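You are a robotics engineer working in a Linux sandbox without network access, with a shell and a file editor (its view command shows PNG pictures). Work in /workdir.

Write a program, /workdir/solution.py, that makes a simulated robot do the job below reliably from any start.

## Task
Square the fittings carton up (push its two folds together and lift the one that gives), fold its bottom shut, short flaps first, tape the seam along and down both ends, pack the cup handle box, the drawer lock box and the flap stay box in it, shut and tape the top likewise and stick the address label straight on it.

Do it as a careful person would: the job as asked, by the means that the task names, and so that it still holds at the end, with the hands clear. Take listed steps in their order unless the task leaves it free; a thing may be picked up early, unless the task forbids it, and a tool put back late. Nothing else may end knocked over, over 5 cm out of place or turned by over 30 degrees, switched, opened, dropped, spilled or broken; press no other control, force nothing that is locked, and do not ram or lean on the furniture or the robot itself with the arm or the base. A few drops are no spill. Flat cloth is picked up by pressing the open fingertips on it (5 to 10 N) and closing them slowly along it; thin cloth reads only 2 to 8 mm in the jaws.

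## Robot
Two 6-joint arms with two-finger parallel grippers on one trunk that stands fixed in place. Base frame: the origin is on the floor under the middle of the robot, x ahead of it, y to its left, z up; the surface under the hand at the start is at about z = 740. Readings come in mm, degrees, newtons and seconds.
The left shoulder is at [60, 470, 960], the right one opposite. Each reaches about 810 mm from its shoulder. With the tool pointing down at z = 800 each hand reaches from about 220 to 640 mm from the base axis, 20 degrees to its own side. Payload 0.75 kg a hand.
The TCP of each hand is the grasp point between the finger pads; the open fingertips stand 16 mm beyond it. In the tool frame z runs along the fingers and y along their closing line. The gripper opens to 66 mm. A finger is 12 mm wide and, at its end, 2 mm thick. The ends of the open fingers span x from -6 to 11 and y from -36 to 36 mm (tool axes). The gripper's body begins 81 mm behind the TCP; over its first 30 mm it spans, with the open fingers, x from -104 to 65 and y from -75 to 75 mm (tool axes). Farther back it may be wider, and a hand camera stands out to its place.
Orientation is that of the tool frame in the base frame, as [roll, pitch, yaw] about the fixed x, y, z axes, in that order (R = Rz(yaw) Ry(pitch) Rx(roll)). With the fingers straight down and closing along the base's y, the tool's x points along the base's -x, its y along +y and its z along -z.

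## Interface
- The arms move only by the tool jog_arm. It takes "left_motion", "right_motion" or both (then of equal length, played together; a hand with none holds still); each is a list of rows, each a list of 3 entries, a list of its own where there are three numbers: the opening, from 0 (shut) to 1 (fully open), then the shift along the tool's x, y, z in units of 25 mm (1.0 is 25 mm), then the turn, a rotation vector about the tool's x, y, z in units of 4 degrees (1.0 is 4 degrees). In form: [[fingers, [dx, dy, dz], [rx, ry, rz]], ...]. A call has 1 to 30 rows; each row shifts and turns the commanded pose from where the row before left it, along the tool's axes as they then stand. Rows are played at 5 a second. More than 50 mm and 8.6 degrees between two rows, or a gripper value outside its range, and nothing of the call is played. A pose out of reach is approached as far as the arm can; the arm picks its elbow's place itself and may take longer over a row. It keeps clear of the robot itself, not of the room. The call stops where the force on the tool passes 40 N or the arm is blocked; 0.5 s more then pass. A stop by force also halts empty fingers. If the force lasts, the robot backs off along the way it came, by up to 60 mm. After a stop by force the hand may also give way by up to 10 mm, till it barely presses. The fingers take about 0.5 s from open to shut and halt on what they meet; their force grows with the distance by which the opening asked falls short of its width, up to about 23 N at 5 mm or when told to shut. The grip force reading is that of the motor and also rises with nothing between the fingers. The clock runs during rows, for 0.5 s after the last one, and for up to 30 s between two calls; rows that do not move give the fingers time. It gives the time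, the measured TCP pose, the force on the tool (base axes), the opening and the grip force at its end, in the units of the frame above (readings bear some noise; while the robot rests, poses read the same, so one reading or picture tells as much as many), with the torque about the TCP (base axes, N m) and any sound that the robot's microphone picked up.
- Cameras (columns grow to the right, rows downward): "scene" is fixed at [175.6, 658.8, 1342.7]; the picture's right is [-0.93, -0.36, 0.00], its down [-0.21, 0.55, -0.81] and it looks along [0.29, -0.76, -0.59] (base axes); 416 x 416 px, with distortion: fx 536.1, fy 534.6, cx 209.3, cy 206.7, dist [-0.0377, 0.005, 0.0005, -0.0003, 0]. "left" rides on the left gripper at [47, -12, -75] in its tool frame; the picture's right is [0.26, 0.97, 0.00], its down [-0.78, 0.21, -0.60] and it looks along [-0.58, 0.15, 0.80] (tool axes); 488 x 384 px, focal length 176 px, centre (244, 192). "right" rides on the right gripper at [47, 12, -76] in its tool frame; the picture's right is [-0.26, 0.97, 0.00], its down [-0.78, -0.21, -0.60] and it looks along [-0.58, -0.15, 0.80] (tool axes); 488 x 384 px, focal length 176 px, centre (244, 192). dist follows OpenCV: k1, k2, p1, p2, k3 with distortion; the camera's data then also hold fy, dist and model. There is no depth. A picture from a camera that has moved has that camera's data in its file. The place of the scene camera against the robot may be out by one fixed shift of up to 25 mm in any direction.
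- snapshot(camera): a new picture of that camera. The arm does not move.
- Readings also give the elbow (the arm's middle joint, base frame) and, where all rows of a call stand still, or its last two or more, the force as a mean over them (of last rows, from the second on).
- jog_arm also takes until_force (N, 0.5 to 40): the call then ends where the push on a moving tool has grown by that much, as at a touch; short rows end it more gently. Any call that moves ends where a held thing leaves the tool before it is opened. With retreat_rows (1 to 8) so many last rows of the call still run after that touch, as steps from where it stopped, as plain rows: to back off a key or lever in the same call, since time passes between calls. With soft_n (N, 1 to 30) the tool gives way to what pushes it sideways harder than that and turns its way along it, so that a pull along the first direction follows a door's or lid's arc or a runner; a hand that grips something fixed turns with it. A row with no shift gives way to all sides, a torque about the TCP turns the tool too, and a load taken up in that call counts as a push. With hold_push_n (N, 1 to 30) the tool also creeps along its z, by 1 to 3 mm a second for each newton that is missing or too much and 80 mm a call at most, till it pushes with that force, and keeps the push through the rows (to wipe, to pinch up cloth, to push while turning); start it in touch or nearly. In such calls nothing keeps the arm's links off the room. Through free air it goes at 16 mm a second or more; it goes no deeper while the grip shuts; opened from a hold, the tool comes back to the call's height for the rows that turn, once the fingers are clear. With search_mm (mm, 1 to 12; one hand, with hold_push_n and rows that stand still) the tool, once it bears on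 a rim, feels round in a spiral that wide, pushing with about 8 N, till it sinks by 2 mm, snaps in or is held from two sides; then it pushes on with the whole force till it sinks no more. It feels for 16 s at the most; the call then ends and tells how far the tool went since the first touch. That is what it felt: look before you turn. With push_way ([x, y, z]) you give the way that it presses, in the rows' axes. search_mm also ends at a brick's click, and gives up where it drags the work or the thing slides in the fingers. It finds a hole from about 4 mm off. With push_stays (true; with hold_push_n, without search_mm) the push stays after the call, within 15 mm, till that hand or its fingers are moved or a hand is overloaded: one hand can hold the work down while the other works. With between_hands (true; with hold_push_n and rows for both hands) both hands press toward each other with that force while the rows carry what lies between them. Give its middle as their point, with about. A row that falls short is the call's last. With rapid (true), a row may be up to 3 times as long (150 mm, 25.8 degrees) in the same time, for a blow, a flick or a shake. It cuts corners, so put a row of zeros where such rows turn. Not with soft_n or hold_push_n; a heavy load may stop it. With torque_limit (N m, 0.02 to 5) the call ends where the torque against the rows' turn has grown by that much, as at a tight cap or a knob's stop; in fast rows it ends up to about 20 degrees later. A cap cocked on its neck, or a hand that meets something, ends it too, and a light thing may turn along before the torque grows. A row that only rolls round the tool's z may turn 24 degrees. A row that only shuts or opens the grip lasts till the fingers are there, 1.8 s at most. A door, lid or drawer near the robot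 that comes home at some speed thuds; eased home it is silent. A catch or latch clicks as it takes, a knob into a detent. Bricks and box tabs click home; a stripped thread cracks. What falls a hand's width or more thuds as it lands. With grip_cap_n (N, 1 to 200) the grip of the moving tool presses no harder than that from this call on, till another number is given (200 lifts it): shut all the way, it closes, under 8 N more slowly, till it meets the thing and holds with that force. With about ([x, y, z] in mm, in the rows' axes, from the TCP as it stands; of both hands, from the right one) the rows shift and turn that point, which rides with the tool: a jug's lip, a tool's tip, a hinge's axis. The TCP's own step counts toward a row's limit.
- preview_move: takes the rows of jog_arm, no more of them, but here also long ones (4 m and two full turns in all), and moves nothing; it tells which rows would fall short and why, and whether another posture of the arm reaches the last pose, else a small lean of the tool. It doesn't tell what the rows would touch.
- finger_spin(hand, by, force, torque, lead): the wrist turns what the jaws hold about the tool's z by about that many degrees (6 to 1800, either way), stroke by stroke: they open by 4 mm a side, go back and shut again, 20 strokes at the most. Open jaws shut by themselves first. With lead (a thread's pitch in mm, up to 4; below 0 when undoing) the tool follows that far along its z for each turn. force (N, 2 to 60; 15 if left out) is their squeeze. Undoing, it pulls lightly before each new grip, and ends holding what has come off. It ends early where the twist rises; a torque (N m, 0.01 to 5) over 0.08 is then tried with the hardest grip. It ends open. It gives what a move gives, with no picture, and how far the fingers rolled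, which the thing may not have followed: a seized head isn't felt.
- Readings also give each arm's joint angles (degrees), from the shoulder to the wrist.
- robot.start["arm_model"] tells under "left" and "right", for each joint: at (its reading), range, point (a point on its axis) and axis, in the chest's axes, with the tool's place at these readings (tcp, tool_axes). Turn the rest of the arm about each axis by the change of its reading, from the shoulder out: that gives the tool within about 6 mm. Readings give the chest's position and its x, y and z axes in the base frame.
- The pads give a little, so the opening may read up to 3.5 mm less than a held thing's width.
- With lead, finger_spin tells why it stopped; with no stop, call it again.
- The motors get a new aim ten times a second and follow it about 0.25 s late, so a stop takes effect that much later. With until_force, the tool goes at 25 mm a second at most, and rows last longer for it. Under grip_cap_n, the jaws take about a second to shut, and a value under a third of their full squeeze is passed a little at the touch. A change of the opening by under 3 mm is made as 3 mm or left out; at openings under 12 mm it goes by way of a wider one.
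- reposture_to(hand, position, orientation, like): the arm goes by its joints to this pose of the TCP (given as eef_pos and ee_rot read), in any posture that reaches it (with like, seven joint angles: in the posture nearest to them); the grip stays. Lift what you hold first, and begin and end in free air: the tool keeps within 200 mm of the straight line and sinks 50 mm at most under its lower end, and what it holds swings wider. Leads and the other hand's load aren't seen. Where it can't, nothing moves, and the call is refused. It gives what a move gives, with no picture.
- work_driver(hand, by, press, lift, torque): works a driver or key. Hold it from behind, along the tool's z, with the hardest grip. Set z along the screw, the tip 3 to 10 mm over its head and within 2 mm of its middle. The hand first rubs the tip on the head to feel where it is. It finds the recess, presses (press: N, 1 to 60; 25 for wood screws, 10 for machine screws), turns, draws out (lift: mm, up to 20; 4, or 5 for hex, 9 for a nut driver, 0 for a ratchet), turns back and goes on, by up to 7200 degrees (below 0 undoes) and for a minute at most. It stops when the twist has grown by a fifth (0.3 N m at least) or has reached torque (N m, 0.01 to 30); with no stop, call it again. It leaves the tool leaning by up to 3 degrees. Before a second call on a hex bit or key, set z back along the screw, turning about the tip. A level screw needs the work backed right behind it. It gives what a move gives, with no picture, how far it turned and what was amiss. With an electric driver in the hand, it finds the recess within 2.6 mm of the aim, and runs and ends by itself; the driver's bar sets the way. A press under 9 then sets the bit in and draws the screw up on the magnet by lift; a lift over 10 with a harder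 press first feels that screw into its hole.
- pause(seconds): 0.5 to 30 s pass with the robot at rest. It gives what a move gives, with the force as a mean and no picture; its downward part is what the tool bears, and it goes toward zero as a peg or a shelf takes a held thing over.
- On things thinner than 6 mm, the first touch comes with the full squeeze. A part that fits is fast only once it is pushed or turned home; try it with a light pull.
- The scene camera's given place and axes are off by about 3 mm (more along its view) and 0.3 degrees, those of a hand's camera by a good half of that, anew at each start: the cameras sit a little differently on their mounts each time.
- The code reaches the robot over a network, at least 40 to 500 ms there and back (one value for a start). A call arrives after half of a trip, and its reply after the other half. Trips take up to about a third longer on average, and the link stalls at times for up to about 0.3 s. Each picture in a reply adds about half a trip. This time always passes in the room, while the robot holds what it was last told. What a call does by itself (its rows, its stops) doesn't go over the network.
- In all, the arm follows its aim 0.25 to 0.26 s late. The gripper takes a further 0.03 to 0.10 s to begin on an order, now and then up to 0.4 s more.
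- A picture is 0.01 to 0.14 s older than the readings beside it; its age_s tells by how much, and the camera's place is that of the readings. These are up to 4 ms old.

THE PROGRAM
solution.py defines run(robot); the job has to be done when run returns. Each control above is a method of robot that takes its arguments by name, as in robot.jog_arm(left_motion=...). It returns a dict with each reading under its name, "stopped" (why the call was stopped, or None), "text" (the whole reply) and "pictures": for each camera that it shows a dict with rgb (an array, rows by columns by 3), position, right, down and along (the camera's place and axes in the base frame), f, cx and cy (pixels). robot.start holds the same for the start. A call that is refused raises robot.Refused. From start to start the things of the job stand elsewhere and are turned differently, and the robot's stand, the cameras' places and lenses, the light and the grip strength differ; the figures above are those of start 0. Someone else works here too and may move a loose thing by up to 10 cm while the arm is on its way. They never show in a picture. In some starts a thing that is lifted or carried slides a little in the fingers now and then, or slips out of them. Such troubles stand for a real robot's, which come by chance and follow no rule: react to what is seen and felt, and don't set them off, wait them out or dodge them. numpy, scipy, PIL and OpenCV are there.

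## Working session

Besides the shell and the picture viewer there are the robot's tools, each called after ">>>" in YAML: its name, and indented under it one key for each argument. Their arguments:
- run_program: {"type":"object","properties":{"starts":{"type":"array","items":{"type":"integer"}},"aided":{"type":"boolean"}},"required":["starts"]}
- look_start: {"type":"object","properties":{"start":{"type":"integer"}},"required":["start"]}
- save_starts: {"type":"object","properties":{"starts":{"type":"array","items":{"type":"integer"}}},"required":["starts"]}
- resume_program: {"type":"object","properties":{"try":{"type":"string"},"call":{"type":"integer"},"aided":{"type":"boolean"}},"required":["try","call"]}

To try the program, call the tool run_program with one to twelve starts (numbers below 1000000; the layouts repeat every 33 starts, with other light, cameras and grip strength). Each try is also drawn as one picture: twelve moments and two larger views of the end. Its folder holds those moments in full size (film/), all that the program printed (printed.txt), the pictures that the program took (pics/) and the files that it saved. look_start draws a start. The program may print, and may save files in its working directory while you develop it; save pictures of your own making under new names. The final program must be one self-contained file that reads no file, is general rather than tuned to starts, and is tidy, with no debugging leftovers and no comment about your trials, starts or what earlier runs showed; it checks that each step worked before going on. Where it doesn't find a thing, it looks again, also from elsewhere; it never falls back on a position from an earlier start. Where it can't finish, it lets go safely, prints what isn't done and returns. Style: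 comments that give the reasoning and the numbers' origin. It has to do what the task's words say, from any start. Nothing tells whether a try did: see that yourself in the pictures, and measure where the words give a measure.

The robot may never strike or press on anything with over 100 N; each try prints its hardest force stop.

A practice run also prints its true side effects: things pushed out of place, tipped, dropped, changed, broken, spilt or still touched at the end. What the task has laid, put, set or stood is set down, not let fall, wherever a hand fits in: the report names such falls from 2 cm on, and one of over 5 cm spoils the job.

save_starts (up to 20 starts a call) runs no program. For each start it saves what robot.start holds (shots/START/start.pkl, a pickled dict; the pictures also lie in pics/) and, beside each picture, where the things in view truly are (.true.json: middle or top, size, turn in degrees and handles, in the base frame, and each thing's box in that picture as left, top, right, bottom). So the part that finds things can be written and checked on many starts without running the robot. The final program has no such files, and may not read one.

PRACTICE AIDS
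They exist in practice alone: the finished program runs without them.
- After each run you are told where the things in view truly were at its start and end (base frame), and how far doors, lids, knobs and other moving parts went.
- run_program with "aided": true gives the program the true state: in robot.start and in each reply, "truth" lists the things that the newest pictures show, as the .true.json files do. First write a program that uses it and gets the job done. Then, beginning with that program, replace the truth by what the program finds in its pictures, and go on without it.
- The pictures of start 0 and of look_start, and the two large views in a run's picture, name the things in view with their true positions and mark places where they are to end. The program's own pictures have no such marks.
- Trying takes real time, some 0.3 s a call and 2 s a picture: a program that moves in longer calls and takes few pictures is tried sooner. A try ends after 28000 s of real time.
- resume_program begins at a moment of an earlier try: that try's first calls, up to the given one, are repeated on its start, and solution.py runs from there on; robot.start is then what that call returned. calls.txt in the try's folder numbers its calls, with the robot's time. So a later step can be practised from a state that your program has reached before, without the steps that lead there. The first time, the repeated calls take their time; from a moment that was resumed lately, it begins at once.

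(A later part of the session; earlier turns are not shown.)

```bash
cd /workdir; cat src/6_tape.py src/7_run.py
```

```text
HANDLE = 24.0   # the gun's handle, between the jaws
# Where the gun is picked up. Nearer by, the leaning hand would touch the robot;
# turned less, the wrist would have to pass through straight.
STAND = Gun(410, -650, 15)


class Taper(Folder):
    """The tape gun, in the right hand."""

    # Where the fingertips are on the gun, in its axes. The hand leans towards the head, so that the gun
    # can hang from it; from a grip straight across the handle it would swing down and creep out.
    usual_grasp = grasp = np.array([41.0, 0, -18]), lean(X, 45, camera_up=True)
    strips = 0   # how many have been begun on this end of the carton

    def see_gun(self):
        arm, gun = self.right, self.gun
        views = self.look({arm: self.vantage(arm, point(gun, TABLE) + 70 * heading(gun.yaw), gun.yaw, 0, 230)})
        try:
            self.gun = find_gun(views, gun)
        except Hitch:
            self.gun = find_gun(self.sweep(arm))

    def shift_gun(self, goal):
        """Draws the gun over the table by its handle, unless it lies near enough to the goal."""
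        def on(gun, up, gap):
            return Aim(point(gun, TABLE + 8 + up) + 35 * heading(gun.yaw), lean(heading(gun.yaw), 0), gap)

        arm = self.right
        for _ in range(4):
            self.see_gun()
            if size(np.subtract(self.gun, goal)[:2]) < 15 and abs(wrap(self.gun.yaw - goal.yaw)) < 8:
                return
            self.body.enter({arm: [on(self.gun, 130, JAWS), on(self.gun, 0, JAWS), on(goal, 0, JAWS), on(goal, 120, JAWS)]})
            self.approach({arm: on(self.gun, 55, JAWS)})
            self.gun = find_gun(self.pictures(arm), self.gun)
            self.move({arm: on(self.gun, 0, JAWS)}, 15)
            self.grip(arm)
            self.move({arm: on(goal, 1, 0)}, 12, 5, holding=HANDLE)
            self.gun = goal
            self.grip(arm, JAWS)
            self.move({arm: on(goal, 120, JAWS)})
        raise Hitch("the tape gun won't lie where it should")

    def gun_at(self, p, R, gap=0):
        return Aim(p + R @ self.grasp[0], R @ self.grasp[1], gap)

    def roller_at(self, p, way, angle, push=np.zeros(3)):
        """The roller's middle at p, rolling along `way`; at -90 degrees the gun hangs straight down."""
        R = frame(np.cross(Z, way), way * cos(angle) + Z * sin(angle))
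        aim = self.gun_at(p - R @ ROLLER, R)
        return aim._replace(push=push, at=p - aim.p)

    def raising(self, gun):
        """Up by the handle while the head stays on the table, then low over it and round towards the carton."""
        p, R = gun.pose()
        head = point(p + R[:, 0] * 248, TABLE)
        swing = [self.gun_at(head + Q @ (p - head) + Z * min(angle, 3) - R[:, 0] * max(1.5 * angle - 30, 0), Q @ R)
                 for angle in range(0, 61, 10) for Q in [turn(R[:, 1], angle)]]
        return swing, [swing[-1].moved(30 * Z - 20 * R[:, 0])] + [
            self.roller_at(np.array([x, y, z]), heading(way), angle)
            for x, y, z, way, angle in ((480, -540, 790.0, -30, -80), (440, -480, 800.0, 30, -90), (450, -400, 800.0, 90, -90))]

    def reaching(self, gun):
        grip, way = self.gun_at(*gun.pose(), JAWS), heading(gun.yaw)
        return [Aim(grip.p + 110 * Z + 35 * way, lean(way, 20, camera_up=True), JAWS), grip.moved(35 * Z), grip]

    def take_gun(self):
        arm = self.right
        self.shift_gun(STAND)
        above, near, grip = self.reaching(self.gun)
        self.body.enter({arm: [above, near, grip, *sum(self.raising(self.gun), [])]})
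        self.approach({arm: near}, mm=20)
        self.move({arm: grip}, 10, rest=2)
        self.grip(arm)
        demand(abs(self.body.gap(arm) - HANDLE + 2) < 5, "the tape gun isn't in the jaws")
        (p, R), (tips, axes) = self.gun.pose(), self.body.pose(arm)
        self.grasp = (tips - p) @ R * (1, 0, 1), R.T @ grip.R
        swing, carry = self.raising(self.gun)
        self.move({arm: swing[1:]}, 15, 4, holding=HANDLE)
        arm.load = 3.5, (np.array([120, 15, 0]) - self.grasp[0]) @ self.grasp[1]   # its weight is mostly the roll's
        self.move({arm: carry}, 30, 6, holding=HANDLE)

    def check_grasp(self, views):
        self.grasp = find_grasp(views, *self.body.pose(self.right), self.grasp, self.carton.parts())

    def lay_gun_down(self):
        """If it has slid in the jaws it is laid so much farther out, so that the hand ends where it began. The hand
        leans no more than it did then, or its housing would meet the table: that turns the gun back in the jaws."""
        arm = self.right
        with suppress(Hitch):
            self.check_grasp(self.pictures(arm))
        x, y, _ = point(self.gun, 0) + heading(self.gun.yaw) * max(self.usual_grasp[0][0] - self.grasp[0][0], 0)
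        self.gun = self.gun._replace(x=x, y=y)
        swing, carry = self.raising(self.gun)
        self.grasp = np.array([self.grasp[0][0], 0, self.usual_grasp[0][2]]), self.usual_grasp[1]
        above, near, grip = self.reaching(self.gun)
        swing = [Aim(point(aim.p, max(aim.p[2], grip.p[2])), grip.R if aim.R[2, 2] > grip.R[2, 2] else aim.R) for aim in swing]
        self.move({arm: carry[::-1]}, 30, 6, holding=HANDLE)
        arm.load = 0.0, np.zeros(3)
        self.move({arm: swing[::-1]}, 15, 4, holding=HANDLE)
        self.grip(arm, JAWS)
        self.move({arm: [near, above]})

    def taping(self, carton):
        """The left hand holds the flaps shut, at first astride the seam and then beside it. The roller, 12 in radius,
        runs up one end wall, along the seam and down the other; the tape takes hold from about 5 N on. The gun leans
        more and more ahead, so that the roller meets the far wall and the blade stays off the tape."""
        u, n, top = carton.u, carton.n, carton.top

        def astride(up, force=0):
            return Aim(top + 80 * u + up * Z, lean(-u, 40), JAWS, -force * Z)

        def beside(up, force=0, along=20, across=52):
            return Aim(top + along * u + across * n + up * Z, lean(heading(carton.yaw + 115), 55), 0, -force * Z)

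        def roll(*stations):
            return {self.right: [self.roller_at(top + along * u + up * Z, u, angle, force * (u * cos(way) + Z * sin(way)))
                                 for along, up, angle, force, way in stations]}

        return [({self.left: [astride(65)]}, 35),
                (roll((-170, -58, -90, 0, 0), (-137, -58, -90, 0, 0)), 15),
                ({self.left: [astride(40, 5), astride(20, 12), astride(10, 12)]}, 8),
                (roll((-124, -58, -90, 0, 0), (-120, -58, -90, 8, 0)), 4),
                (roll((-120, -20, -90, 8, 0), (-120, -8, -90, 8, 0)), 8),
                # The push eases at the corner, or the roller would shoot over it and the blade cut.
                (roll((-122, -2, -90, 5, 0), (-124, 6, -90, 3, 0), (-123, 17, -90, 2, 0), (-115, 16, -90, 2, -45), (-110, 12, -90, 8, -90)), 4),
                (roll((-20, 12, -90, 8, -90)), 10),
                ({self.left: [astride(10), astride(60), beside(90, 0, 100, 90), beside(25)]}, 30),
                ({self.left: [beside(4, 12)]}, 8),
                (roll((30, 12, -115, 8, -90), (80, 12, -145, 8, -90)), 16),
                (roll((100, 12, -145, 8, -90), (122, 10, -145, 6, -90), (124, -8, -145, 8, 180)), 5),
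                (roll((124, -47, -145, 8, 180)), 5),
                # Tipping the gun back brings the blade onto the tape.
                (roll(*((124, -50, angle, 7, 180) for angle in (-136, -130, -124, -116))), 8),
                (roll((150, -50, -116, 0, 0), (160, 50, -100, 0, 0), (-170, 50, -90, 0, 0)), 30),
                ({self.left: [beside(4), beside(90, 0, 60, 100)]}, 30)]

    def run_tape(self, carton):
        """The roller has to keep within 15 mm of the seam, or the tape doesn't take."""
        arm, shift, views = self.right, np.zeros(3), self.pictures(self.right, self.left)
        demand(still_there(views[1:], carton), "the carton has been moved")
        self.check_grasp(views)
        script = self.taping(carton)
        demand(self.grasp[0][0] > 15 and reachable(arm, route(script, arm), 0), "the tape gun has slid too far in the jaws")
        self.approach({arm: script[1][0][arm][-1]})
        self.guesses, self.body.heard = (carton._replace(long_left=90, long_right=90), carton), ""
        self.perform(script[2:3])
        for plan, mm in script[3:5]:
            shift = self.roll_along(plan[arm], mm, shift)
        demand("rip" in self.body.heard, "the tape doesn't come off the roll")
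        self.strips += 1
        for plan, mm in script[5:]:
            if arm not in plan:
                self.move(plan, mm, 4)
                continue
            if plan[arm][0].push[2] < -1:   # the gun that leans at 35 degrees falls back by 0.7 of what it gives upwards
                shift = shift + carton.u * (0.7 * max(-shift[2], 0) - shift @ carton.u)
            shift = self.roll_along(plan[arm], mm, shift)

    def roll_along(self, aims, mm, shift):
        """One stretch. The gun pries the jaws apart as it is pressed, so the roller is then fed in by as much as the
        hand has overshot. A hand that is held back at a corner takes it again, wider. Gives the shift from here on."""
        arm, n, first, last = self.right, self.carton.n, aims[0].push, aims[-1].push
        for _ in range(4):
            self.move({arm: [aim.moved(shift) for aim in aims]}, mm, 4, holding=HANDLE)
            if size(np.cross(first, last)) < 1 or self.body.lag(arm) @ unit(first) > -8:
                break
            shift = shift - 8 * unit(last)
        else:
            raise Hitch("the roller won't go round the corner")
        shift = shift - 0.7 * n * (self.body.lag(arm) @ n + shift @ n)   # back towards the seam
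        for _ in range(4 * (size(last) > 7.5)):
            beyond = self.body.lag(arm) @ unit(last)
            if abs(beyond) < 1.5:
                break
            shift = shift + beyond * unit(last)
            demand(shift @ unit(last) < 32, "the roller has lost the carton")
            self.move({arm: aims[-1].moved(shift)}, 4, holding=HANDLE)
        return shift

    def tape(self):
        if self.in_place([self.taping], *TAPING_PLACE):
            arm, carton, self.guesses = self.right, self.carton, (self.carton,)
            self.rest(*self.arms)
            self.take_gun()
            script = self.taping(carton)
            try:
                self.approach(script[0][0])
                self.approach(script[1][0], holding=HANDLE)
                self.run_tape(carton)
            except Hitch:
                if self.body.gap(arm) > HANDLE - 9:
                    self.rest(self.left)
                    clear = self.taping(carton)[-2][0][arm][-1]
                    self.move({arm: [Aim(point(arm.aim.p, arm.aim.p[2] + 60) - arm.aim.push * 3, arm.aim.R), clear]}, 15, holding=HANDLE)
                    self.lay_gun_down()
                raise
            self.lay_gun_down()

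    def is_taped(self):
        """After three strips it is enough that the flaps stay shut."""
        return self.carton.long_left > 80 and (self.strips >= 3 or min(tape_seen(self.views, self.carton)) > 0.8)


# The short flaps swing down to 55 from the carton's middle, so two boxes lie side by side within that, and the
# third on top of them. For each: how far along the carton it is lowered and where it is then pushed to, how far
# across it the fingertips are, the height of what it rests on, and the hand's tilt, which lifts its housing
# over the long flap. The box is let go with its lower end on the floor.
PACKING = {"red": (27, 27, 32, 747, 25), "blue": (-30, -19, 32, 747, 25), "green": (0, 0, 15, 787, 8)}


class Job(Taper):
    taped = labelled = False
    centrings = 0

    def __init__(self, robot):
        super().__init__(robot)
        self.boxes, self.carton = {}, None

    def stowing(self, carton, colour):
        box, (first, last, across, floor, tilt) = self.boxes[colour], PACKING[colour]
        height = floor + (box.length / 2 + OFF_MIDDLE) * sin(tilt) + (box.height - DEPTH) * cos(tilt)

        def at(along, up=0, gap=0):   # rolled so that the fingers' rail stays between the short flaps
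            R = turn(carton.n, (along - last) / 4) @ lean(carton.n, 25 if up > 100 else tilt)
            return Aim(point(carton.middle + along * carton.u + across * carton.n, height + up), R, gap)

        above, free = at(first, 985 - height), box.width + 8
        return [({self.left: aims}, mm) for aims, mm in (
            ([Aim(above.p + 220 * carton.u, lean(heading(-40), 0), 0), above], 30), ([at(first, 45)], 15), ([at(first, 8)], 6),
            ([at(first, 2), at(last), at(last, -6), at(last, -6)], 4), ([at(last, -6, free)] * 3, 6), ([at(last, 985 - height, free)], 20))]

    def look_inside(self, colour):
        """The box, if it is in the carton. Both short flaps show from above, which places the carton best along its length."""
        carton, arm = self.carton, self.left
        self.rest(self.right)
        self.rise(arm, 944)
        views = self.look({arm: self.vantage(arm, carton.middle, bearing(carton.n), 5, 150)})
        self.carton = carton.put(carton.middle + carton.u * ((find_carton(views, carton).middle - carton.middle) @ carton.u), carton.yaw)
        with suppress(Hitch):
            box = find_box(views, colour, self.screen, floor=PACKING[colour][3])
            return box if carton.block().distance(box.at()) == 0 else None

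    def stow(self, colour):
        arm = self.left
        self.rest(arm)
        self.locate(colour)
        if not self.packing_grips(colour, self.boxes[colour]):
            self.park(colour)
        box, script = self.boxes[colour], self.stowing(self.carton, colour)
        self.take(colour, min(self.packing_grips(colour, box), key=lambda way: abs(wrap(box.yaw + way + 20))), OFF_MIDDLE)
        grip, (outside, above), self.guesses = arm.aim, script[0][0][arm], (self.carton,)
        try:
            self.move({arm: [grip.moved(Z * 90), outside, above]}, 30, holding=box.width)
            self.body.trim(arm)
            tips, axes = self.body.pose(arm)
            held = tips + (CORNERS * (box.length + 20, box.width, box.height) + (OFF_MIDDLE, 0, box.height / 2 - DEPTH)) @ axes.T
            demand(still_there(self.pictures(arm), self.carton, [held]), "the carton has been moved")
            for plan, mm in script[1:3]:
                self.move(plan, mm, holding=box.width)
                self.settle(arm)
        except Hitch:
            if self.body.gap(arm) > box.width - 9:
                self.rise(arm, 985)
                self.move({arm: [outside, grip.moved(Z * 90), grip.moved(Z * 15)]}, 25)
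                self.move({arm: grip}, 5)
            raise
        self.perform(script[3:])

    def centre(self, box):
        """The top box has 8 mm to spare from either short flap: it is gripped again and moved to the middle."""
        arm, carton = self.left, self.carton
        way = heading(carton.yaw - 90 + wrap(box.yaw - carton.yaw + 90, 180))
        grip = Aim(box.at(z=765 + box.height) + way * (22 - (box.at() - carton.middle) @ carton.n), lean(way, 15), JAWS)
        goal = Aim(point(carton.middle + 22 * carton.n, grip.p[2]), lean(carton.n, 15), 0)
        self.guesses = (carton,)
        self.approach({arm: [grip.moved(Z * 140), grip.moved(Z * 30)]}, mm=15)
        self.move({arm: grip}, 8)
        self.grip(arm)
        self.move({arm: [grip.moved(Z * 6).opened(0), goal.moved(Z * 6)]}, 4)
        self.settle(arm)
        self.move({arm: [goal, *[goal.opened(JAWS)] * 3]}, 4)
        self.move({arm: goal.moved(Z * 140).opened(JAWS)}, 20)

    def pack(self):
        colour = next(iter(self.boxes))
        if self.in_place([*(partial(self.stowing, colour=other) for other in self.boxes), self.folding_short], (305, -20), 90):
            box, carton = self.look_inside(colour), self.carton
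            if not box:
                self.stow(colour)
            elif colour == "green" and 3.5 < abs((box.at() - carton.middle) @ carton.u) < 25 and self.centrings < 3:
                self.centrings += 1
                self.centre(box)
            else:
                del self.boxes[colour]

    def peeling(self, pitch, side):
        way = heading(self.feeder.yaw)
        end = self.feeder.at(-83, 0, 815)
        return [({self.left: [pinch(end + along * way + up * Z, way, tilt, gap, side) for along, up, tilt, gap in stations]}, mm) for stations, mm in (
            ([(-60, 70, pitch + 10, 26), (-25, 10, pitch, 26)], 35), ([(-10, 0, pitch, 26), (14, -1, pitch, 26)], 8),
            ([(14, -1, pitch, 0)] * 4, 8), ([(-15, 5, pitch, 0)], 5), ([(-50, 50, pitch, 0), (-70, 130, 30, 0)], 8))]

    def labelling(self, carton, side):
        way = -carton.u
        end = carton.top + 33 * carton.n + 57 * way

        def lay(angle, up=0, gap=0, back=0):
            return pinch(end - way * (100 * cos(angle) + back) + Z * (100 * sin(angle) + up), way, 50, gap, side)

        def dab(along, up, force=0, gap=0):
            return Aim(end - along * way + up * Z, lean(heading(carton.yaw - 35), 35), gap, -force * Z)

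        return [({self.left: [lay(60, 50), lay(60, 30)], self.right: [dab(-70, 90), dab(-50, 60)]}, 35),
                ({self.left: [lay(angle) for angle in (60, 48, 30, 15, 7)]}, 6),
                ({self.right: [dab(15, 28), dab(15, 12), dab(15, 2)]}, 10),
                ({self.left: [lay(7, 0, 13)] * 3 + [lay(7, 2, 13, 35)]}, 4),
                ({self.left: [lay(7, 80, 13, 90)]}, 30),
                # Pressed down point by point, for rubbing would drag the carton along.
                ({self.right: [dab(*station, gap) for gap, alongs in ((0, (15, 45, 75, 105)), (40, range(96, 17, -13))) for along in alongs
                               for station in ((along, 12, 0), (along, 3, 6), (along, 3, 6), (along, 12, 0))]}, 10),
                ({self.right: [dab(0, 90)]}, 30)]

    def peels(self):
        """The pitches and sides from which the left hand can take the label, and the room that it needs for each."""
        routes = {(pitch, side): route(self.peeling(pitch, side), self.left) for pitch in (20, 27, 35, 42) for side in (1, -1)}
        return {way: hand(aims) for room in (15, 3) for way, aims in routes.items()
                if reachable(self.left, aims, room) and self.plate.distance(hand(aims)) > 4}

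    def see_feeder(self):
        arm, feeder = self.left, self.feeder
        self.rest(*self.arms)
        views = self.look({arm: self.vantage(arm, feeder.at(-40, 0, 815), feeder.yaw, 15, 150)})
        self.feeder = find_feeder(views, (feeder.x - 110, feeder.x + 110), (feeder.y - 110, feeder.y + 110))
        return label_on_feeder(views[0], self.feeder)

    def peel(self, pitch, side):
        arm, script = self.left, self.peeling(pitch, side)
        self.body.enter({arm: route(script, arm)})
        self.approach(script[0][0])
        self.perform(script[1:])

    def stick(self, side):
        for _ in range(3):
            script = self.labelling(self.carton, side)
            self.body.enter({arm: route(script, arm) for arm in self.arms})
            self.approach(script[0][0])
            views = self.pictures(*self.arms)
            held = self.left.aim.p + (CORNERS * (100, 70, 130) + 55 * Z) @ self.left.aim.R.T
            if still_there(views, self.carton, [held]):
                break
            self.carton = find_carton(views, self.carton, behind=[held])
        self.guesses = (self.carton,)
        self.perform(script[1:2])
        *above, touch = script[2][0][self.right]
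        self.approach({self.right: above}, mm=10)
        self.perform(shifted(script[3:], {self.right: Z * self.bear({self.right: touch}, 4)[self.right]}))

    def label(self):
        if not self.see_feeder():
            raise Failure("the address label is lost")
        peels = self.peels()

        def way_past(carton):
            return next((way for way, swept in peels.items() if carton.block().distance(swept) > 8
                         and self.fits(self.labelling(carton, way[1]))), None)

        if way_past(self.carton) or self.in_place([lambda carton: way_past(carton) and self.labelling(carton, way_past(carton)[1])], (340, -150), 120):
            pitch, side = way_past(self.carton)
            self.peel(pitch, side)
            self.stick(side)
            carton = self.see(behind=[self.carton.top + CORNERS * (170, 130, 2) @ turn(Z, self.carton.yaw).T])
            skew = label_skew(self.views, carton)
            if abs(skew) > 5:
                print(f"The label is {abs(skew):.0f} degrees off straight.")
            self.labelled = True

    def put_gun_back(self):
        self.rest(*self.arms)
        self.shift_gun(self.gun_home)
        self.rest(self.right)

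    def next_step(self):
        """What the carton, as it is seen, needs next."""
        carton, self.grasp = self.see(), self.usual_grasp
        if carton.lying:
            self.taped, self.creased, self.strips = False, False, 0
            return self.square if carton.shear < 70 else self.roll
        if carton.lower_shut and self.boxes:
            return self.pack
        if carton.short < 45 or not self.creased:
            return self.true_up if abs(carton.shear - 90) > 7 else self.fold_short_flaps
        if min(carton.long_left, carton.long_right) < 20:
            return self.fold_long_flaps
        self.taped = self.taped or self.is_taped()
        if not self.taped:
            return self.tape
        if not carton.lower_shut:
            return self.roll
        return None if self.labelled else self.label

    def undone(self):
        if not (self.carton and self.carton.lower_shut):
            yield "squaring, shutting and taping the carton's bottom"
        yield from (f"packing the {BOX_NAMES[colour]}" for colour in self.boxes or (() if self.carton else BOXES))
        if not (self.carton and self.carton.lower_shut and self.taped):
            yield "shutting and taping the top"
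        yield "putting the tape gun back" if self.labelled else "the label"

    def prepare(self):
        self.attempt(self.survey)
        self.clear_the_way()
        if self.gun.y > STAND.y + 20:
            self.rest(*self.arms)
            self.attempt(self.shift_gun, STAND)
        self.rest(*self.arms)
        self.guesses = (self.carton,)

    def finish(self):
        for _ in range(60):
            step = self.attempt(self.next_step)
            if not step:
                return self.attempt(self.put_gun_back)
            with suppress(Hitch):
                self.attempt(step, tries=1)
                self.plate = PLATE
        raise Hitch("too many steps have gone wrong")


def pinch(p, way, pitch, gap, side):
    """The fingers point along `way` and down by the pitch, one above the other."""
    return Aim(p, frame(way * cos(pitch) - Z * sin(pitch), side * np.cross(Z, way)), gap)


def run(robot):
    job = Job(robot)
    try:
        job.prepare()
        job.finish()
    except (Hitch, Failure) as trouble:
        job.withdraw()
        print(f"Stopped, for {trouble}. Not done: {', '.join(job.undone())}.")
```

```bash
cd /workdir; cat src/4_job.py
```

```text
# ---------------------------------------------------------------- the job

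# Survey poses: the tips' place, the way and angle of the lean, and a roll about the fingers. Between
# them every joint turns widely, and both cameras see the leaflet, the boxes and the carton.
SURVEY = {"left": [((300, 230, 980), 0, -12, 0), ((400, 330, 970), -75, 40, 0), ((450, 150, 940), -100, 25, -30),
                   ((350, 30, 950), -10, 35, 0), ((300, 120, 1000), 30, 20, 20), ((430, 200, 1010), -30, -5, 0)],
          "right": [((300, -300, 980), 0, -12, 0), ((420, -470, 970), 60, 35, 0), ((470, -300, 950), 100, 25, 30),
                    ((340, -240, 950), 15, 35, 0), ((300, -400, 1000), -25, 15, -20), ((430, -480, 1010), 20, -5, 0)]}
REST = {"left": (310, 330, 1000.0), "right": (310, -450, 1000.0)}
DEPTH, OFF_MIDDLE = 25.0, 12.0   # the fingertips on a box: below its top, and from its middle when it is packed
PLATE = Block(60, 0, 0, 240, 1300, 150)   # the arms' base plate, with the 20 mm that the robot keeps from it


def gaze(target, way, tilt, far):
    """The fingers point at the target: the camera sees best along them."""
    R = lean(heading(way), tilt)
    return Aim(target - R @ (20, 0, far), R, JAWS)


def reachable(arm, aims, room=5):
    aims = [aims] if isinstance(aims, Aim) else aims
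    return any(arm.follow(q, aims[1:]) > room for q in arm.solve(*aims[0][:2]))


class Hands:
    """Ways of moving and looking that all the steps share."""

    plate = PLATE

    def __init__(self, robot):
        self.body = Body(robot)
        self.left, self.right = self.arms = self.body.arms
        self.move = self.body.move

    def both(self, pose, *stations):
        """The plan that takes each arm through pose(arm, *station) for each station."""
        return {arm: [pose(arm, *station) for station in stations] for arm in self.arms}

    def approach(self, plan, **options):
        """Through free air to the plan's first aims, and on through the rest, ready for exact work."""
        self.body.enter(plan)
        if any(len(aims) > 1 for aims in plan.values()):
            self.move(plan, **options)
        self.body.trim(*plan)

    def settle(self, arm):
        """In free air: friction leaves a hand up to 5 mm off its aim, which is asked for again till it is there."""
        for _ in range(3):
            if size(self.body.lag(arm)) > 1.5:
                self.body.trim(arm)
                self.move({arm: arm.aim})

    def bear(self, plan, force):
        """From 9 mm above its aim each hand sinks till it presses with this force; gives how far above the aim
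        that is. Fingertips that can't slide are stiff, 4 N for each mm, so no picture is exact enough for it."""
        free, heights = {arm: self.body.force(arm)[2] for arm in plan}, dict.fromkeys(plan, 9.0)
        for _ in range(14):
            self.move({arm: aim.moved(Z * heights[arm]) for arm, aim in plan.items()}, 8)
            missing = {arm: force - self.body.force(arm)[2] + free[arm] for arm in plan}
            if max(missing.values()) < 0:
                return heights
            for arm in plan:
                heights[arm] -= np.clip(missing[arm] / 3, 1.5, 4) * (missing[arm] >= 0)
        raise Hitch("there is nothing under the fingertips")

    def look(self, plan):
        self.body.enter(plan)
        return self.pictures(*plan)

    def vantage(self, arm, target, way, tilt, far=210):
        """The pose for a look at the target that comes nearest to this way and tilt."""
        for back, (swing, by) in product((0, 80, 160), sorted(product(range(-60, 61, 15), range(-20, 51, 10)), key=size)):
            aim = gaze(target, way + swing, tilt + by, far + back)
            if reachable(arm, aim, 10):
                return aim
        raise Hitch(f"the {arm.name} hand can't get a look at {target.round()}")

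    def pictures(self, *arms):
        return [self.body.picture(arm) for arm in arms]

    def grip(self, arm, gap=0):
        self.move({arm: arm.aim.opened(gap)}, rest=3)

    def rest(self, *arms):
        """Up, and out of the way of the other arm."""
        for arm in arms:
            self.rise(arm)
        self.body.enter({arm: Aim(np.array(REST[arm.name]), lean(X, 0), JAWS) for arm in arms})

    def rise(self, arm, z=1010):
        """Straight up, as far as the reach allows."""
        for top in np.arange(z, arm.aim.p[2], -30):
            if arm.follow(arm.q, [arm.aim.moved(Z * (top - arm.aim.p[2]))]) > 0:
                return self.move({arm: Aim(point(arm.aim.p, top), arm.aim.R)})

    def withdraw(self):
        """After a hitch: lets go, and backs out along the fingers."""
        self.body.take_stock()
        for arm in self.arms:
            arm.load = 0.0, np.zeros(3)
            for way_out in (lambda: self.grip(arm, min(JAWS, self.body.gap(arm) + 25)),
                            lambda: self.move({arm: arm.aim.moved(Z * 15 - arm.aim.R[:, 2] * 50)}, mm=12),
                            lambda: self.rest(arm)):
                with suppress(Hitch):
                    way_out()

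    def attempt(self, step, *arguments, tries=4):
        """Every step begins by looking, so after a hitch it can simply be begun again. The robot keeps off its
        plate by its readings, which are out by a centimetre: where it objects, the plate is given more room."""
        for tries_left in range(tries - 1, -1, -1):
            try:
                return step(*arguments)
            except Hitch as hitch:
                print(f"{step.__name__.replace('_', ' ')}: {hitch}")
                self.plate = self.plate._replace(x=self.plate.x + 8) if "robot's body" in str(hitch) else PLATE
                self.withdraw()
                if not tries_left:
                    raise


class Bench(Hands):
    """What is known of the things on the table, and the handling of the small boxes."""

    kerb = 165   # boxes to the left of this leave the hands all the room that they can use; it gives way on a narrow table

    def survey(self):
        views = self.pictures(*self.arms)
        for poses in zip(SURVEY["left"], SURVEY["right"]):
            views += self.look({arm: Aim(np.array(p, float), lean(heading(way), tilt) @ turn(Z, roll))
                                for arm, (p, way, tilt, roll) in zip(self.arms, poses)})
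        demand(calibrate(self.arms, views) > 40, "too little is to be seen to check the arms by")
        for arm in self.arms:
            self.body.reckon(arm)
        self.near_edge, self.left_edge = find_table(views)
        self.feeder = find_feeder(views[::2], (self.near_edge + 120, 780), (-100, self.left_edge - 40))
        self.screen = np.concatenate(feeder_shape(self.feeder[:3]))
        self.boxes = {colour: find_box(views[2::2], colour, self.screen) for colour in BOXES}
        self.gun = self.gun_home = find_gun(views[1::2])
        self.carton = find_flat_carton(views[1::2])

    def sweep(self, arm):
        """Views of this arm's side of the table, for a thing that isn't where it was."""
        self.rest(*self.arms)
        return [view for p, way, tilt, roll in SURVEY[arm.name]
                for view in self.look({arm: Aim(np.array(p, float) + Z * 60, lean(heading(way), tilt) @ turn(Z, roll))})]

    def obstacles(self, *but):
        label = Block(*self.feeder.at(-70)[:2], self.feeder.yaw, 28, 76, 76)
        return [self.feeder, label, *self.gun.blocks()] + [box for colour, box in self.boxes.items() if colour not in but]

    def clear(self, aims, *but):
        points = hand(aims)
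        return all(thing.distance(points) > 4 for thing in [self.plate, *self.obstacles(*but)])

    def drag(self, routes, force=7):
        """Presses the shut fingertips on a thing's top and draws it along the routes."""
        self.approach({arm: [aims[0].moved(Z * 90), aims[0].moved(Z * 25)] for arm, aims in routes.items()})
        heights = self.bear({arm: aims[0] for arm, aims in routes.items()}, 4)
        self.move({arm: [aim._replace(push=force * (0.4 * unit(aims[-1].p - aims[0].p + 1e-3) - Z)).moved(Z * heights[arm]) for aim in aims]
                   for arm, aims in routes.items()}, 14, 5)
        self.move({arm: [Aim(arm.aim.p + Z * up, arm.aim.R) for up in (8, 90)] for arm in routes}, 20)

    def pressing(self, arm, places, top, but=None, tilts=(15, 0, -20, 30, 45, 55)):
        """Aims for dragging through these places, leaning no more than need be; None if there are none."""
        for tilt, swing in product(tilts, (0, 25, -25, 50, -50)):
            aims = [Aim(point(xy, top), lean(heading(bearing(point(xy, 0) - arm.shoulder) + swing), tilt), 0) for xy in places]
            if reachable(arm, [aims[0].moved(Z * 90), *aims, aims[-1].moved(Z * 90)]) and self.clear(aims, but):
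                return aims
        return None

    # ---- boxes

    def grip_on(self, box, way, offset, tilt=0, slack=20):
        """Jaws across the box, `offset` from its middle along `way`."""
        way = heading(box.yaw + way)
        return Aim(point(box.at() + way * offset, TABLE + box.height - DEPTH), lean(way, tilt), min(JAWS, box.width + slack))

    def can_grip(self, aim, *gone):
        return self.clear([aim], *gone) and reachable(self.left, [aim.moved(Z * 120), aim])

    def grips(self, colour, box):
        return ((way, offset, tilt, slack) for slack, tilt, offset, way in product((20, 9), (0, 20, 35), (0, 20, -20), (0, 180))
                if self.can_grip(self.grip_on(box, way, offset, tilt, slack), colour))

    def packing_grips(self, colour, box, margin=0):
        """The ways in which it can be gripped for packing, when the carton stands by and the boxes before it are gone."""
        gone = list(BOXES)[:list(BOXES).index(colour) + 1]
        carton = self.carton if self.carton.lower_shut else Carton(max(305, self.near_edge + 90), 10, 90, lower_shut=1)
        return [way for way in (0, 180) if self.can_grip(aim := self.grip_on(box, way, OFF_MIDDLE, 0, 20 + 2 * margin), *gone)
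                and carton.block().distance(hand([aim])) > 4 + margin]

    def locate(self, colour):
        """Looks at a box from above its last place, and for it if it isn't there."""
        box = self.boxes[colour]
        views = self.look({self.left: self.vantage(self.left, box.at(), bearing(box.at() - self.left.shoulder), 10, 190)})
        try:
            self.boxes[colour] = find_box(views, colour, self.screen)
        except Hitch:
            self.boxes[colour] = find_box(self.sweep(self.left), colour, self.screen)

    def take(self, colour, *grip):
        """Grips a box, after a last look from just above it."""
        arm, box = self.left, self.boxes[colour]
        self.rise(arm, 880)
        self.approach({arm: [self.grip_on(box, *grip).moved(Z * up) for up in (120, 70)]})
        seen = self.boxes[colour] = find_box(self.pictures(arm), colour, self.screen, box)
        demand(size(np.subtract(seen, box)[:3]) < 15, f"the {BOX_NAMES[colour]} has been moved")
        aim = self.grip_on(seen, *grip)
        self.approach({arm: aim.moved(Z * 32)}, mm=15)
        self.move({arm: aim}, mm=10)
        self.grip(arm)
        demand(abs(self.body.gap(arm) - box.width + 2) < 5, f"the {BOX_NAMES[colour]} isn't in the jaws")

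    def parking(self, colour):
        """Places on the left of the table, clear of the hands' work on the carton. The nearest come first,
        but a row that is filled from the near edge on leaves the most room for the others."""
        box = self.boxes[colour]
        spots = [box._replace(x=x, y=y, yaw=yaw) for x in np.arange(260, 640, 15) for y in np.arange(155, 420, 15) for yaw in (0, 45, 90, 135)]
        spots.sort(key=lambda spot: size(np.subtract(spot, box)[:2]) + spot.x + abs(spot.yaw - 90) / 2)
        for self.kerb in range(self.kerb, 119, -15):
            if found := list(islice((spot for spot in spots if self.parked(colour, spot, 6)), 12)):
                return found
        return []

    def parked(self, colour, box, margin=0):
        """It lies beyond the kerb, can be gripped when its turn comes, and leaves room to grip those before it."""
        rim, before = box.rim(), [self.boxes[other] for other in list(self.boxes)[:list(self.boxes).index(colour)]]
        return (rim[:, 1].min() > self.kerb + margin and box.y < self.left_edge - 25 - margin and box.x > self.near_edge + 25 + margin
                and all(thing.distance(rim) > 15 + 2 * margin for thing in self.obstacles(colour))
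                and self.packing_grips(colour, box, margin)
                and all(box.distance(hand([self.grip_on(other, way, OFF_MIDDLE)])) > 4 + margin
                        for other in before if other.y > self.kerb for way in (0, 180)))

    def park(self, colour):
        """Sets a box aside. One that the fingers can't get round is first drawn out by its top."""
        self.locate(colour)
        for _ in range(5):
            box = self.boxes[colour]
            if self.parked(colour, box):
                return
            grips = list(self.grips(colour, box))
            for spot, grip, by in ((spot, grip, by) for spot in self.parking(colour) for grip in grips for by in (0, 180)):
                spot = spot._replace(yaw=spot.yaw + by)
                start, end = self.grip_on(box, *grip), self.grip_on(spot, *grip)
                passed = [thing.height for thing in self.obstacles(colour)
                          if thing.distance(np.linspace(box.at(), spot.at(), 12)) < 70]
                route = [aim.moved(Z * up).opened(0) for aim, up in zip((start, start, end, end), (0, *[max(passed, default=12) + 15] * 2, 12))]
                passing = [Aim(*between(*route[1:3], share), box.width) for share in np.linspace(0, 1, 7)]
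                if self.can_grip(end, colour) and self.clear(passing, colour) and reachable(self.left, [start.moved(Z * 120), *route]):
                    self.take(colour, *grip)
                    self.boxes[colour] = box._replace(x=(box.x + spot.x) / 2, y=(box.y + spot.y) / 2)
                    self.move({self.left: route[1:]}, mm=25, holding=box.width)
                    self.move({self.left: end.opened(0)}, mm=5, rest=0)
                    self.grip(self.left, end.gap)
                    self.move({self.left: end.moved(Z * 90)}, mm=20)
                    self.boxes[colour] = spot
                    self.boxes[colour] = find_box(self.pictures(self.left), colour, self.screen, spot)
                    break
            else:
                self.draw_out(colour)
        demand(self.parked(colour, self.boxes[colour]), f"the {BOX_NAMES[colour]} is still in the way")

    def draw_out(self, colour):
        """Either hand draws it to the nearest place where the left one can grip it, if need be pushing the carton."""
        box = self.boxes[colour]
        for avoided, far, way, arm in product(([self.carton.block()], []), (40, 80, 120, 160), range(0, 360, 20), self.arms):
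            places = np.linspace(box.at(), box.at() + far * heading(way), 5)
            goal, swept = box._replace(x=places[-1, 0], y=places[-1, 1]), np.concatenate([box.rim() + place - box.at() for place in places[1:]])
            if (goal.x > self.near_edge + 20 and goal.y < self.left_edge - 30
                    and all(thing.distance(swept) > 3 for thing in self.obstacles(colour) + avoided)
                    and len(list(islice(self.grips(colour, goal), 4))) == 4
                    and (aims := self.pressing(arm, places - 8 * heading(way), TABLE + box.height, colour))):
                self.rest(*self.arms)
                self.drag({arm: aims}, 3)
                self.boxes[colour] = goal
                self.rest(self.right)
                return self.locate(colour)
        raise Hitch(f"the {BOX_NAMES[colour]} can't be got at")

    def clear_the_way(self):
        for colour in sorted(self.boxes, key=lambda colour: size(self.boxes[colour].at() - (250, 300, TABLE))):
            if not self.parked(colour, self.boxes[colour]):
                self.attempt(self.park, colour)
```

```bash
cd /workdir; cat src/5_carton.py
```

```text
TOUCH = 746.0   # leaning fingertips touch the table at this height
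TAPING_PLACE = (355, -132), 140   # in the middle of the places where the wrists have room for the whole strip


def route(script, arm):
    return [aim for plan, _ in script for aim in plan.get(arm, ())]


def shifted(script, by):
    return [({arm: [aim.moved(by.get(arm, 0)) for aim in aims] for arm, aims in plan.items()}, mm) for plan, mm in script]


class Folder(Bench):
    """Moving and folding the carton. A script is a list of (plan, mm a row): its first plan leads through
    free air to just short of the carton. Scripts depend on the carton's place alone, so they also serve to
    find a place where the hands can do them."""

    guesses = ()      # the states that the carton may be in, if it has been touched since it was last seen
    creased = False   # whether the upper short flaps have been creased
    holder = None     # the hand that must hold its short flap down
    shifts = 0        # how often it has been moved for the step in hand

    def see(self, behind=()):
        """Looks at the carton from both ends."""
        if self.guesses:
            block = self.guesses[0].block()
            target, way = block.at(z=TABLE + max(block.height - 70, 0)), np.clip(wrap(block.yaw - 100, 180) + 100, 70, 135)
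            self.views = self.look({arm: self.vantage(arm, target, way + 90 + 90 * arm.side, 40) for arm in self.arms})
            self.carton, self.guesses = find_carton(self.views, *self.guesses, behind=behind), ()
        return self.carton

    def fits(self, script, *arms):
        return script and all(self.clear(aims) and reachable(arm, aims, 4) for arm in arms or self.arms if (aims := route(script, arm)))

    def suits(self, carton, *scripts):
        """It stands with its middle well on the table but short of the leaflet at the back, touches nothing,
        and the hands can do these scripts."""
        rim = carton.block().rim()
        return (self.near_edge + (65 if carton.lying else 80) < carton.x < max(self.near_edge + 140, 410)
                and all(thing.distance(rim) > 8 for thing in self.obstacles())
                and all(self.fits(script(carton)) for script in scripts))

    def place_for(self, scripts, xy, yaw):
        """The place nearest to xy that suits, if possible with 8 mm to spare, which is how well the carton can be set down."""
        @cache
        def suits(dx, dy, by):
            return self.suits(self.carton.put(np.add(xy, (dx, dy)), yaw + by), *scripts)

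        places = sorted(product(range(-64, 121, 8), range(-200, 161, 8), (0, 8, -8)), key=lambda place: size(np.multiply(place, (1, 1, 8))))
        for spare, (dx, dy, by) in product((8, 0), places):
            if all(suits(dx + a * spare, dy + b * spare, by) for a, b in ((0, 0), (1, 0), (-1, 0), (0, 1), (0, -1))):
                return self.carton.put(np.add(xy, (dx, dy)), yaw + by)
        raise Hitch("there is no room to work on the carton")

    def in_place(self, scripts, xy, yaw):
        """Whether the carton lies well for these scripts. If not, it is moved towards a place where it does."""
        carton = self.carton
        shifts, self.shifts = self.shifts, 0
        if abs(wrap(carton.yaw - yaw)) < 12 and self.suits(carton, *scripts):
            return True
        shut = bool(carton.long_left + carton.long_right > 20)
        goal = self.place_for(scripts + [lambda there: self.sliding(there, there)] * shut, xy, carton.yaw + wrap(yaw - carton.yaw))
        if size(np.subtract(goal, carton)[:3] * (1, 1, 2)) < 4 * shifts:   # it comes no nearer than this
            return True
        self.shifts = shifts + 1
        if carton.shear < 60:
            self.drag_carton(goal)
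        elif carton.lying:
            scripts = [self.carrying(carton, goal, (90, 90) if carton.lower_shut else (-90, -90), (0, 0), 25 * Z + off * carton.n)
                       for off in (0, 18, -18, 34)]
            self.work(next(filter(self.fits, scripts), scripts[-1]), goal)
        elif shut:
            self.slide(goal)
        else:
            self.work(self.towing(carton, goal), goal)
        return False

    def begin(self, script, *outcomes):
        """Goes to the beginning of a script and makes sure that the carton is still there."""
        plan = script[0][0]
        self.rest(*(arm for arm in self.arms if arm not in plan))
        self.guesses = (self.carton,)
        self.body.enter({arm: route(script, arm) for arm in plan})
        self.approach(plan)
        demand(still_there(self.pictures(*plan), self.carton), "the carton has been moved")
        self.guesses = *outcomes, self.carton

    def perform(self, script, **options):
        for plan, mm in script:
            self.move(plan, mm, 5, **options)

    def work(self, script, *outcomes):
        self.begin(script, *outcomes)
        self.perform(script[1:])

    # ---- moving it

    def drag_carton(self, goal):
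        """The flat carton is drawn by its top. Two hands turn it by 50 degrees at a time;
        if the left one can't reach, the right one fetches it."""
        carton, by = self.carton, np.clip(goal.yaw - self.carton.yaw, -50, 50)
        top, goal = TABLE + 10, goal._replace(yaw=carton.yaw + by)
        middles = {share: carton.towards(goal, share).middle for share in np.linspace(0, 1, 5)}
        routes = {arm: self.pressing(arm, [middle + 100 * arm.side * heading(90 + by * (share - 0.5)) for share, middle in middles.items()],
                                     top, tilts=(30, 45, 55, 15)) for arm in self.arms}
        if not all(routes.values()):
            routes, goal = {self.right: self.pressing(self.right, middles.values(), top)}, goal._replace(yaw=carton.yaw)
            demand(routes[self.right], "the carton is out of reach")
        self.begin([({arm: [aims[0].moved(Z * 90)] for arm, aims in routes.items()}, 35)], goal)
        self.drag(routes, 5)

    def sliding(self, carton, goal):
        """With its long flaps folded it has no handle: the fingers stand astride two opposite corners."""
        def corner(arm, share, out=0, up=0):
            there, (tilt, camera_up) = carton.towards(goal, share), leans[arm]
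            reach = (there.u * LONG + diagonal * SHORT * heading(there.yaw - there.shear)) * arm.side / 2
            return Aim(there.middle + reach + unit(reach) * (out - 11) + Z * (up - 10), lean(-unit(reach), tilt, camera_up), 30)

        for diagonal in (1, -1):
            options = {arm: product((40, 25, 55), (False, True)) for arm in self.arms}
            leans = {arm: next(options[arm]) for arm in self.arms}
            while all(leans.values()):
                script = [(self.both(corner, (0, 22, 130), (0, 22)), 30), (self.both(corner, (0,)), 8),
                          (self.both(corner, *zip(np.linspace(0, 1, 7)[1:])), 12), (self.both(corner, (1, 22)), 12),
                          (self.both(corner, (1, 22, 130)), 35)]
                unfit = [arm for arm in self.arms if not self.fits(script, arm)]
                if not unfit:
                    return script
                leans.update({arm: next(options[arm], None) for arm in unfit})
        return None

    def slide(self, goal):
        """In one go, or else to a stage from which the hands can take it on by its other corners."""
        stages = [self.carton.towards(goal._replace(x=goal.x + out / share), share) for out in (0, 15, 30) for share in (1, 0.6, 0.3, 0.05)]
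        scripts = [(stage, script) for stage in stages if self.suits(stage) and (script := self.sliding(self.carton, stage))]
        demand(scripts, "the carton's corners are out of reach")
        stage, script = next(((stage, script) for stage, script in scripts if self.sliding(stage, goal)), scripts[0])
        self.work(script, stage)

    def towing(self, carton, goal):
        """The right hand pinches the near long flap. That turns an open carton without shearing it."""
        def pinch(share, up, gap):
            there = carton.towards(goal, share)
            return Aim(there.top - there.n * 77 + Z * (42 + up), lean(there.u, tilt), gap)

        for tilt in (0, 15, 30):
            script = [({self.right: [pinch(*station) for station in stations]}, mm) for stations, mm in (
                ([(0, 75, 40), (0, 45, 40)], 35), ([(0, 0, 40)], 15), ([(0, 0, 0)] * 3, 15),
                ([(share, 0.5, 0) for share in np.linspace(0, 1, 7)[1:]], 15), ([(1, 0, 33)] * 3, 15), ([(1, 70, 33)], 30))]
            if self.fits(script):
                break
        return script

    def carrying(self, carton, goal, rolls, lifts, hold):
        """The open fingertips of both hands clamp the short walls, `hold` off their middle, and carry the carton
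        or roll it about the line between them, just clear of the table. The hands come in `lifts` off the level;
        from about 15 degrees on they hold far less well."""
        corners = np.concatenate(carton.parts()) - carton.middle - hold
        end = goal.middle + turn(Z, goal.yaw - carton.yaw) @ turn(carton.u, rolls[1] - rolls[0]) @ hold

        def clamp(arm, share, up, apart, force=0):
            roll, lift = (a + (b - a) * share for a, b in (rolls, lifts))
            u, lowest = carton.towards(goal, share).u, (corners @ turn(carton.u, roll - rolls[0])[2]).min()
            p = point((carton.middle + hold) * (1 - share) + end * share, TABLE - lowest + up)
            return Aim(p + u * arm.side * apart, turn(u, roll) @ lean(-u * arm.side, 90 - lift), JAWS, -u * arm.side * force)

        return [(self.both(clamp, (0, 80, 150), (0, 0, 135)), 35),
                (self.both(clamp, (0, 0, 116), (0, 0, 112, 15)), 8),
                (self.both(clamp, *((share, 12, 112, 15) for share in np.linspace(0, 1, 7))), 12),
                (self.both(clamp, (1, 0, 112, 15)), 6),
                (self.both(clamp, (1, 0, 112), (1, 0, 140)), 10),
                (self.both(clamp, (1, 110, 170)), 35)]

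    def rolled(self, carton):
        """A quarter turn: the tube onto its top flaps, and once its bottom is taped, back and over onto that."""
        if carton.lying:
            return carton._replace(lying=0, shear=90, yaw=90)
        return Carton(carton.x, carton.y, 90, lying=1, lower_shut=1)

    def rolling(self, carton, goal=None):
        """Fingertips spread along the 150 mm of the walls hold the open tube square; across them, it would fold up.
        When it lies it is held high, for the fingers' rail then stands on end."""
        hold = carton.lying * (25 * Z + 20 * carton.lower_shut * carton.n)
        first = -90 if carton.lying and not carton.lower_shut else 90
        return self.carrying(carton, goal or self.rolled(carton), (first, 0), (0, 12), hold)

    def roll(self):
        if self.in_place([self.rolling], (320, -165), 90):
            carton, rolled = self.carton, self.rolled(self.carton)
            # As it is stood up, it is also taken as far as can be towards the middle, where the flaps are folded.
            goals = [rolled.put((max(315, self.near_edge + 92), y), 90) for y in np.arange(-40, carton.y, -20) if carton.lying]
            goal = next((goal for goal in goals if self.suits(goal) and self.fits(self.rolling(carton, goal))), rolled)
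            self.work(self.rolling(carton, goal), goal)

    # ---- squaring it

    def squaring(self, carton):
        """The left fingertips hold one fold on the table, the right ones push against the other and lift it.
        The creases spring back by 45 degrees, so the walls are bent on to their stop at 135: the hands keep
        squeezing the two folds together while the carton rocks up on the fold between them."""
        u, first = carton.u, max(carton.shear - 5, 0)
        held = point(carton, TOUCH + 1.5) + u * (112 + 75 * cos(carton.shear))
        pivot = point(held - u * 222, 744)

        def press(arm, angle, inwards, up=0):
            if arm is self.left:
                return Aim(held - u * min(inwards if angle == first else 10, 10) + Z * up, lean(-u, 48), JAWS)
            return Aim(pivot + Z * (max(151 * sin(angle), 3.5) + up) + u * (inwards - 151 * cos(angle)), lean(u, 40), JAWS)

        def squeeze(arm, angle, rocked, lift, inwards=3, up=0):
            wall, foot = Z * sin(angle - rocked) - u * cos(angle - rocked), pivot - 12 * u - Z
            folds = foot + 222 * (u * cos(rocked) + Z * sin(rocked)) + 7 * wall, foot + 150 * wall
            along = unit(folds[1] - folds[0]) * inwards
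            if arm is self.left:
                R = lean(-u, 90 - lift)
                return Aim(folds[0] + along + 6 * R[:, 0] + Z * up, R, JAWS)
            return Aim(folds[1] - along + Z * up / 3, lean(u, 40 + 0.7 * rocked), JAWS)

        lifting = ((10, 20), (20, 20), (30, 20), (40, 15), (50, 5), (70, 0), (85, 0), (97, 0))
        return [(self.both(press, (first, -14, 120), (first, -14, 25)), 35),
                (self.both(press, (first, -14)), 8),
                (self.both(press, (first, 10)), 5),
                (self.both(press, *(station for station in lifting if station[0] > first)), 8),
                (self.both(squeeze, (104, 6, 33), (112, 12, 22), (122, 17, 12), (132, 21, 6), (137, 22, 5, 8)), 7),
                (self.both(squeeze, (125, 15, 14), (112, 7, 28), (100, 1, 38), (90, 0, 40, 0), (84, 0, 40, -10)), 7),
                (self.both(squeeze, (84, 0, 40, -55, 150)), 35)]

    def square(self):
        def opened(carton, shear=83):
            return carton.put(point(carton, 0) + carton.u * (75 * (cos(carton.shear) - cos(shear)) - 12), carton.yaw)._replace(shear=shear)

        def rolling(carton):   # even if it has wandered 12 mm towards the robot
            return self.rolling(opened(carton._replace(x=carton.x - 12)))

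        if self.in_place([self.squaring, rolling], (335, -230), 90):
            script = self.squaring(self.carton)
            self.begin(script, opened(self.carton), opened(self.carton, 35))
            if self.carton.shear < 15:
                # The folds are only 7 mm thick, so the fingertips feel for the table.
                # Then they keep just off it: leaning as they do, they would dig in.
                self.bear({arm: aims[0] for arm, aims in script[1][0].items()}, 3)
                script = shifted(script, {arm: Z * (self.body.pose(arm)[0][2] - TOUCH) for arm in self.arms})
                self.approach({arm: [aims[0].moved(Z * 8), aims[0].moved(Z)] for arm, aims in script[1][0].items()}, mm=5)
            self.perform(script[2:] if self.carton.shear < 15 else script[1:])

    def truing(self, carton):
        """Fingers astride the two sharp corners of the standing tube push these together, 12 degrees past square."""
        def corner(arm, off, out=0, up=0):
            diagonal = carton.u * (LONG + SHORT * sin(off)) + carton.n * SHORT * cos(off) * (1 if carton.shear < 90 else -1)
            way = unit(diagonal) * arm.side
            return Aim(carton.middle + way * (size(diagonal) / 2 - 10 + out) + Z * (28 + up), lean(-way, 62), 30)

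        off = abs(carton.shear - 90)
        return [(self.both(corner, (off, 50, 90), (off, 35)), 35),
                (self.both(corner, (off,), (-12,), (0, 10)), 6),
                (self.both(corner, (0, 35), (0, 60, 100)), 30)]

    def true_up(self):
        if self.in_place([self.truing], (345, -150), 120 if self.carton.shear < 90 else 60):
            self.work(self.truing(self.carton), self.carton._replace(shear=90))

    # ---- folding the flaps

    def folding_short(self, carton):
        """Each hand's inner finger folds a short flap in. A flap springs back to about half the angle that it was
        bent to, so the jaws then straddle the wall and pinch the flap against it: from 165 degrees it ends level."""
        def straddle(arm, out, up, gap=56, tilt=0, push=np.zeros(2)):
            way = carton.u * arm.side
            R = turn(np.cross(Z, way), tilt)
            return Aim(carton.middle + way * out + Z * (HINGE_SHORT + up) + R @ way * gap / 2, R @ lean(carton.n, 0), gap,
                       -way * push[0] - Z * push[1])

        def fold(arm, angle):
            far, face = 50 - angle / 8, np.array([cos(angle), sin(angle)])
            return straddle(arm, *(111 - far * sin(angle), far * cos(angle)) + 4 * face, 56, 18 - angle / 7, 3 * face)

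        return [(self.both(straddle, (160, 110, 56, 18), (140, 55, 56, 18)), 35),
                (self.both(straddle, (121, 50, 56, 18)), 10),
                (self.both(fold, *zip(range(15, 91, 15))), 10),
                (self.both(straddle, (71, -10), (71, -33)), 8),
                (self.both(straddle, (86, -33, 30), *[(99, -33, 14)] * 3), 4),
                (self.both(straddle, (71, -33), (71, -33), (71, 37), (100, 110, 56, 20)), 10)]

    def fold_short_flaps(self):
        if self.in_place([self.folding_short], (325, -60), 90):
            script = self.folding_short(self.carton)
            self.begin(script, self.carton._replace(short=88))
            self.perform(script[1:-1])
            # A box in its way keeps a flap from being creased far enough: then the jaws stay wider.
            widest = max(self.arms, key=self.body.gap)
            self.holder = widest if self.body.gap(widest) > 18 else None
            self.perform(script[-1:])
            self.creased = True

    def folding_long(self, carton):
        """Both long flaps at once, so that the pushes cancel: they take 7 N each, and the carton weighs about 1 N.
        But a short flap that stands over 8 degrees high jams them. Then one hand holds that flap level, and the
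        carton with it, while the other folds a long flap over it and holds that for the second one."""
        holder, other = self.holder, self.arms[self.holder is self.left]

        def on_flap(arm, angle, force, far, off=4):
            out = carton.n * arm.side
            way, face = Z * cos(angle) - out * sin(angle), out * cos(angle) + Z * sin(angle)
            return Aim(carton.middle + Z * HINGE_LONG + out * 77 + way * far + face * (off + angle / 30), lean(-Y * arm.side, 45), 0, -face * force)

        def fold(arms, *stations):
            return {arm: [on_flap(arm, *station) for station in stations] for arm in arms}

        def folding(*arms):
            return [(fold(arms, (angle, 7.5 * min(angle / 12, 1), 64 - angle / 10)), 6) for angle in (0, 10, 18, 27, 38, 50, 63, 77, 90)]

        def hold(*stations):
            return {holder: [Aim(carton.middle + (80 * carton.u + 25 * carton.n) * holder.side + Z * (HINGE_SHORT + 2 + up),
                                 lean(-carton.u * holder.side, 25), 0, -force * Z) for up, force in stations]}

        ready = (0, 0, 125, 30), (0, 0, 62, 30)
        leaving = fold(self.arms, (90, 5, 55), (75, 4, 55), (60, 2, 55), (40, 0, 55, 8), (30, 0, 70, 40)), 10
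        if not holder:
            return [(fold(self.arms, *ready), 35), *folding(*self.arms), leaving]
        return [(hold((110, 0), (45, 0)) | fold([other], *ready), 35), (hold((15, 0), (0, 18)), 6),
                *folding(other), (fold([other], (90, 18, 55)), 6),
                (hold((0, 0), (110, 0)), 20), (fold([holder], *ready), 35), *folding(holder), leaving]

    def fold_long_flaps(self):
        """The carton is first turned to where it will be taped, for with these flaps folded it is harder to move."""
        if self.in_place([self.folding_long, self.taping], *TAPING_PLACE):
            script, n, extra = self.folding_long(self.carton), self.carton.n, 0.0
            self.begin(script, self.carton._replace(long_left=47, long_right=47))
            for plan, mm in script[1:]:
                self.move({arm: [aim._replace(push=aim.push - n * extra * (arm is self.left) * (aim.push @ n < -1)) for aim in aims]
                           for arm, aims in plan.items()}, mm)
                # The left arm is pushed across its first joint, which is soft: it adds 0.14 N for each mm that it trails.
                extra += 0.14 * self.body.lag(self.left) @ n * (self.left.aim.push @ n < -1)
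                self.creased = abs(self.body.force(self.right) @ n) < 18
                demand(self.creased, "the long flaps jam on the short ones")
```

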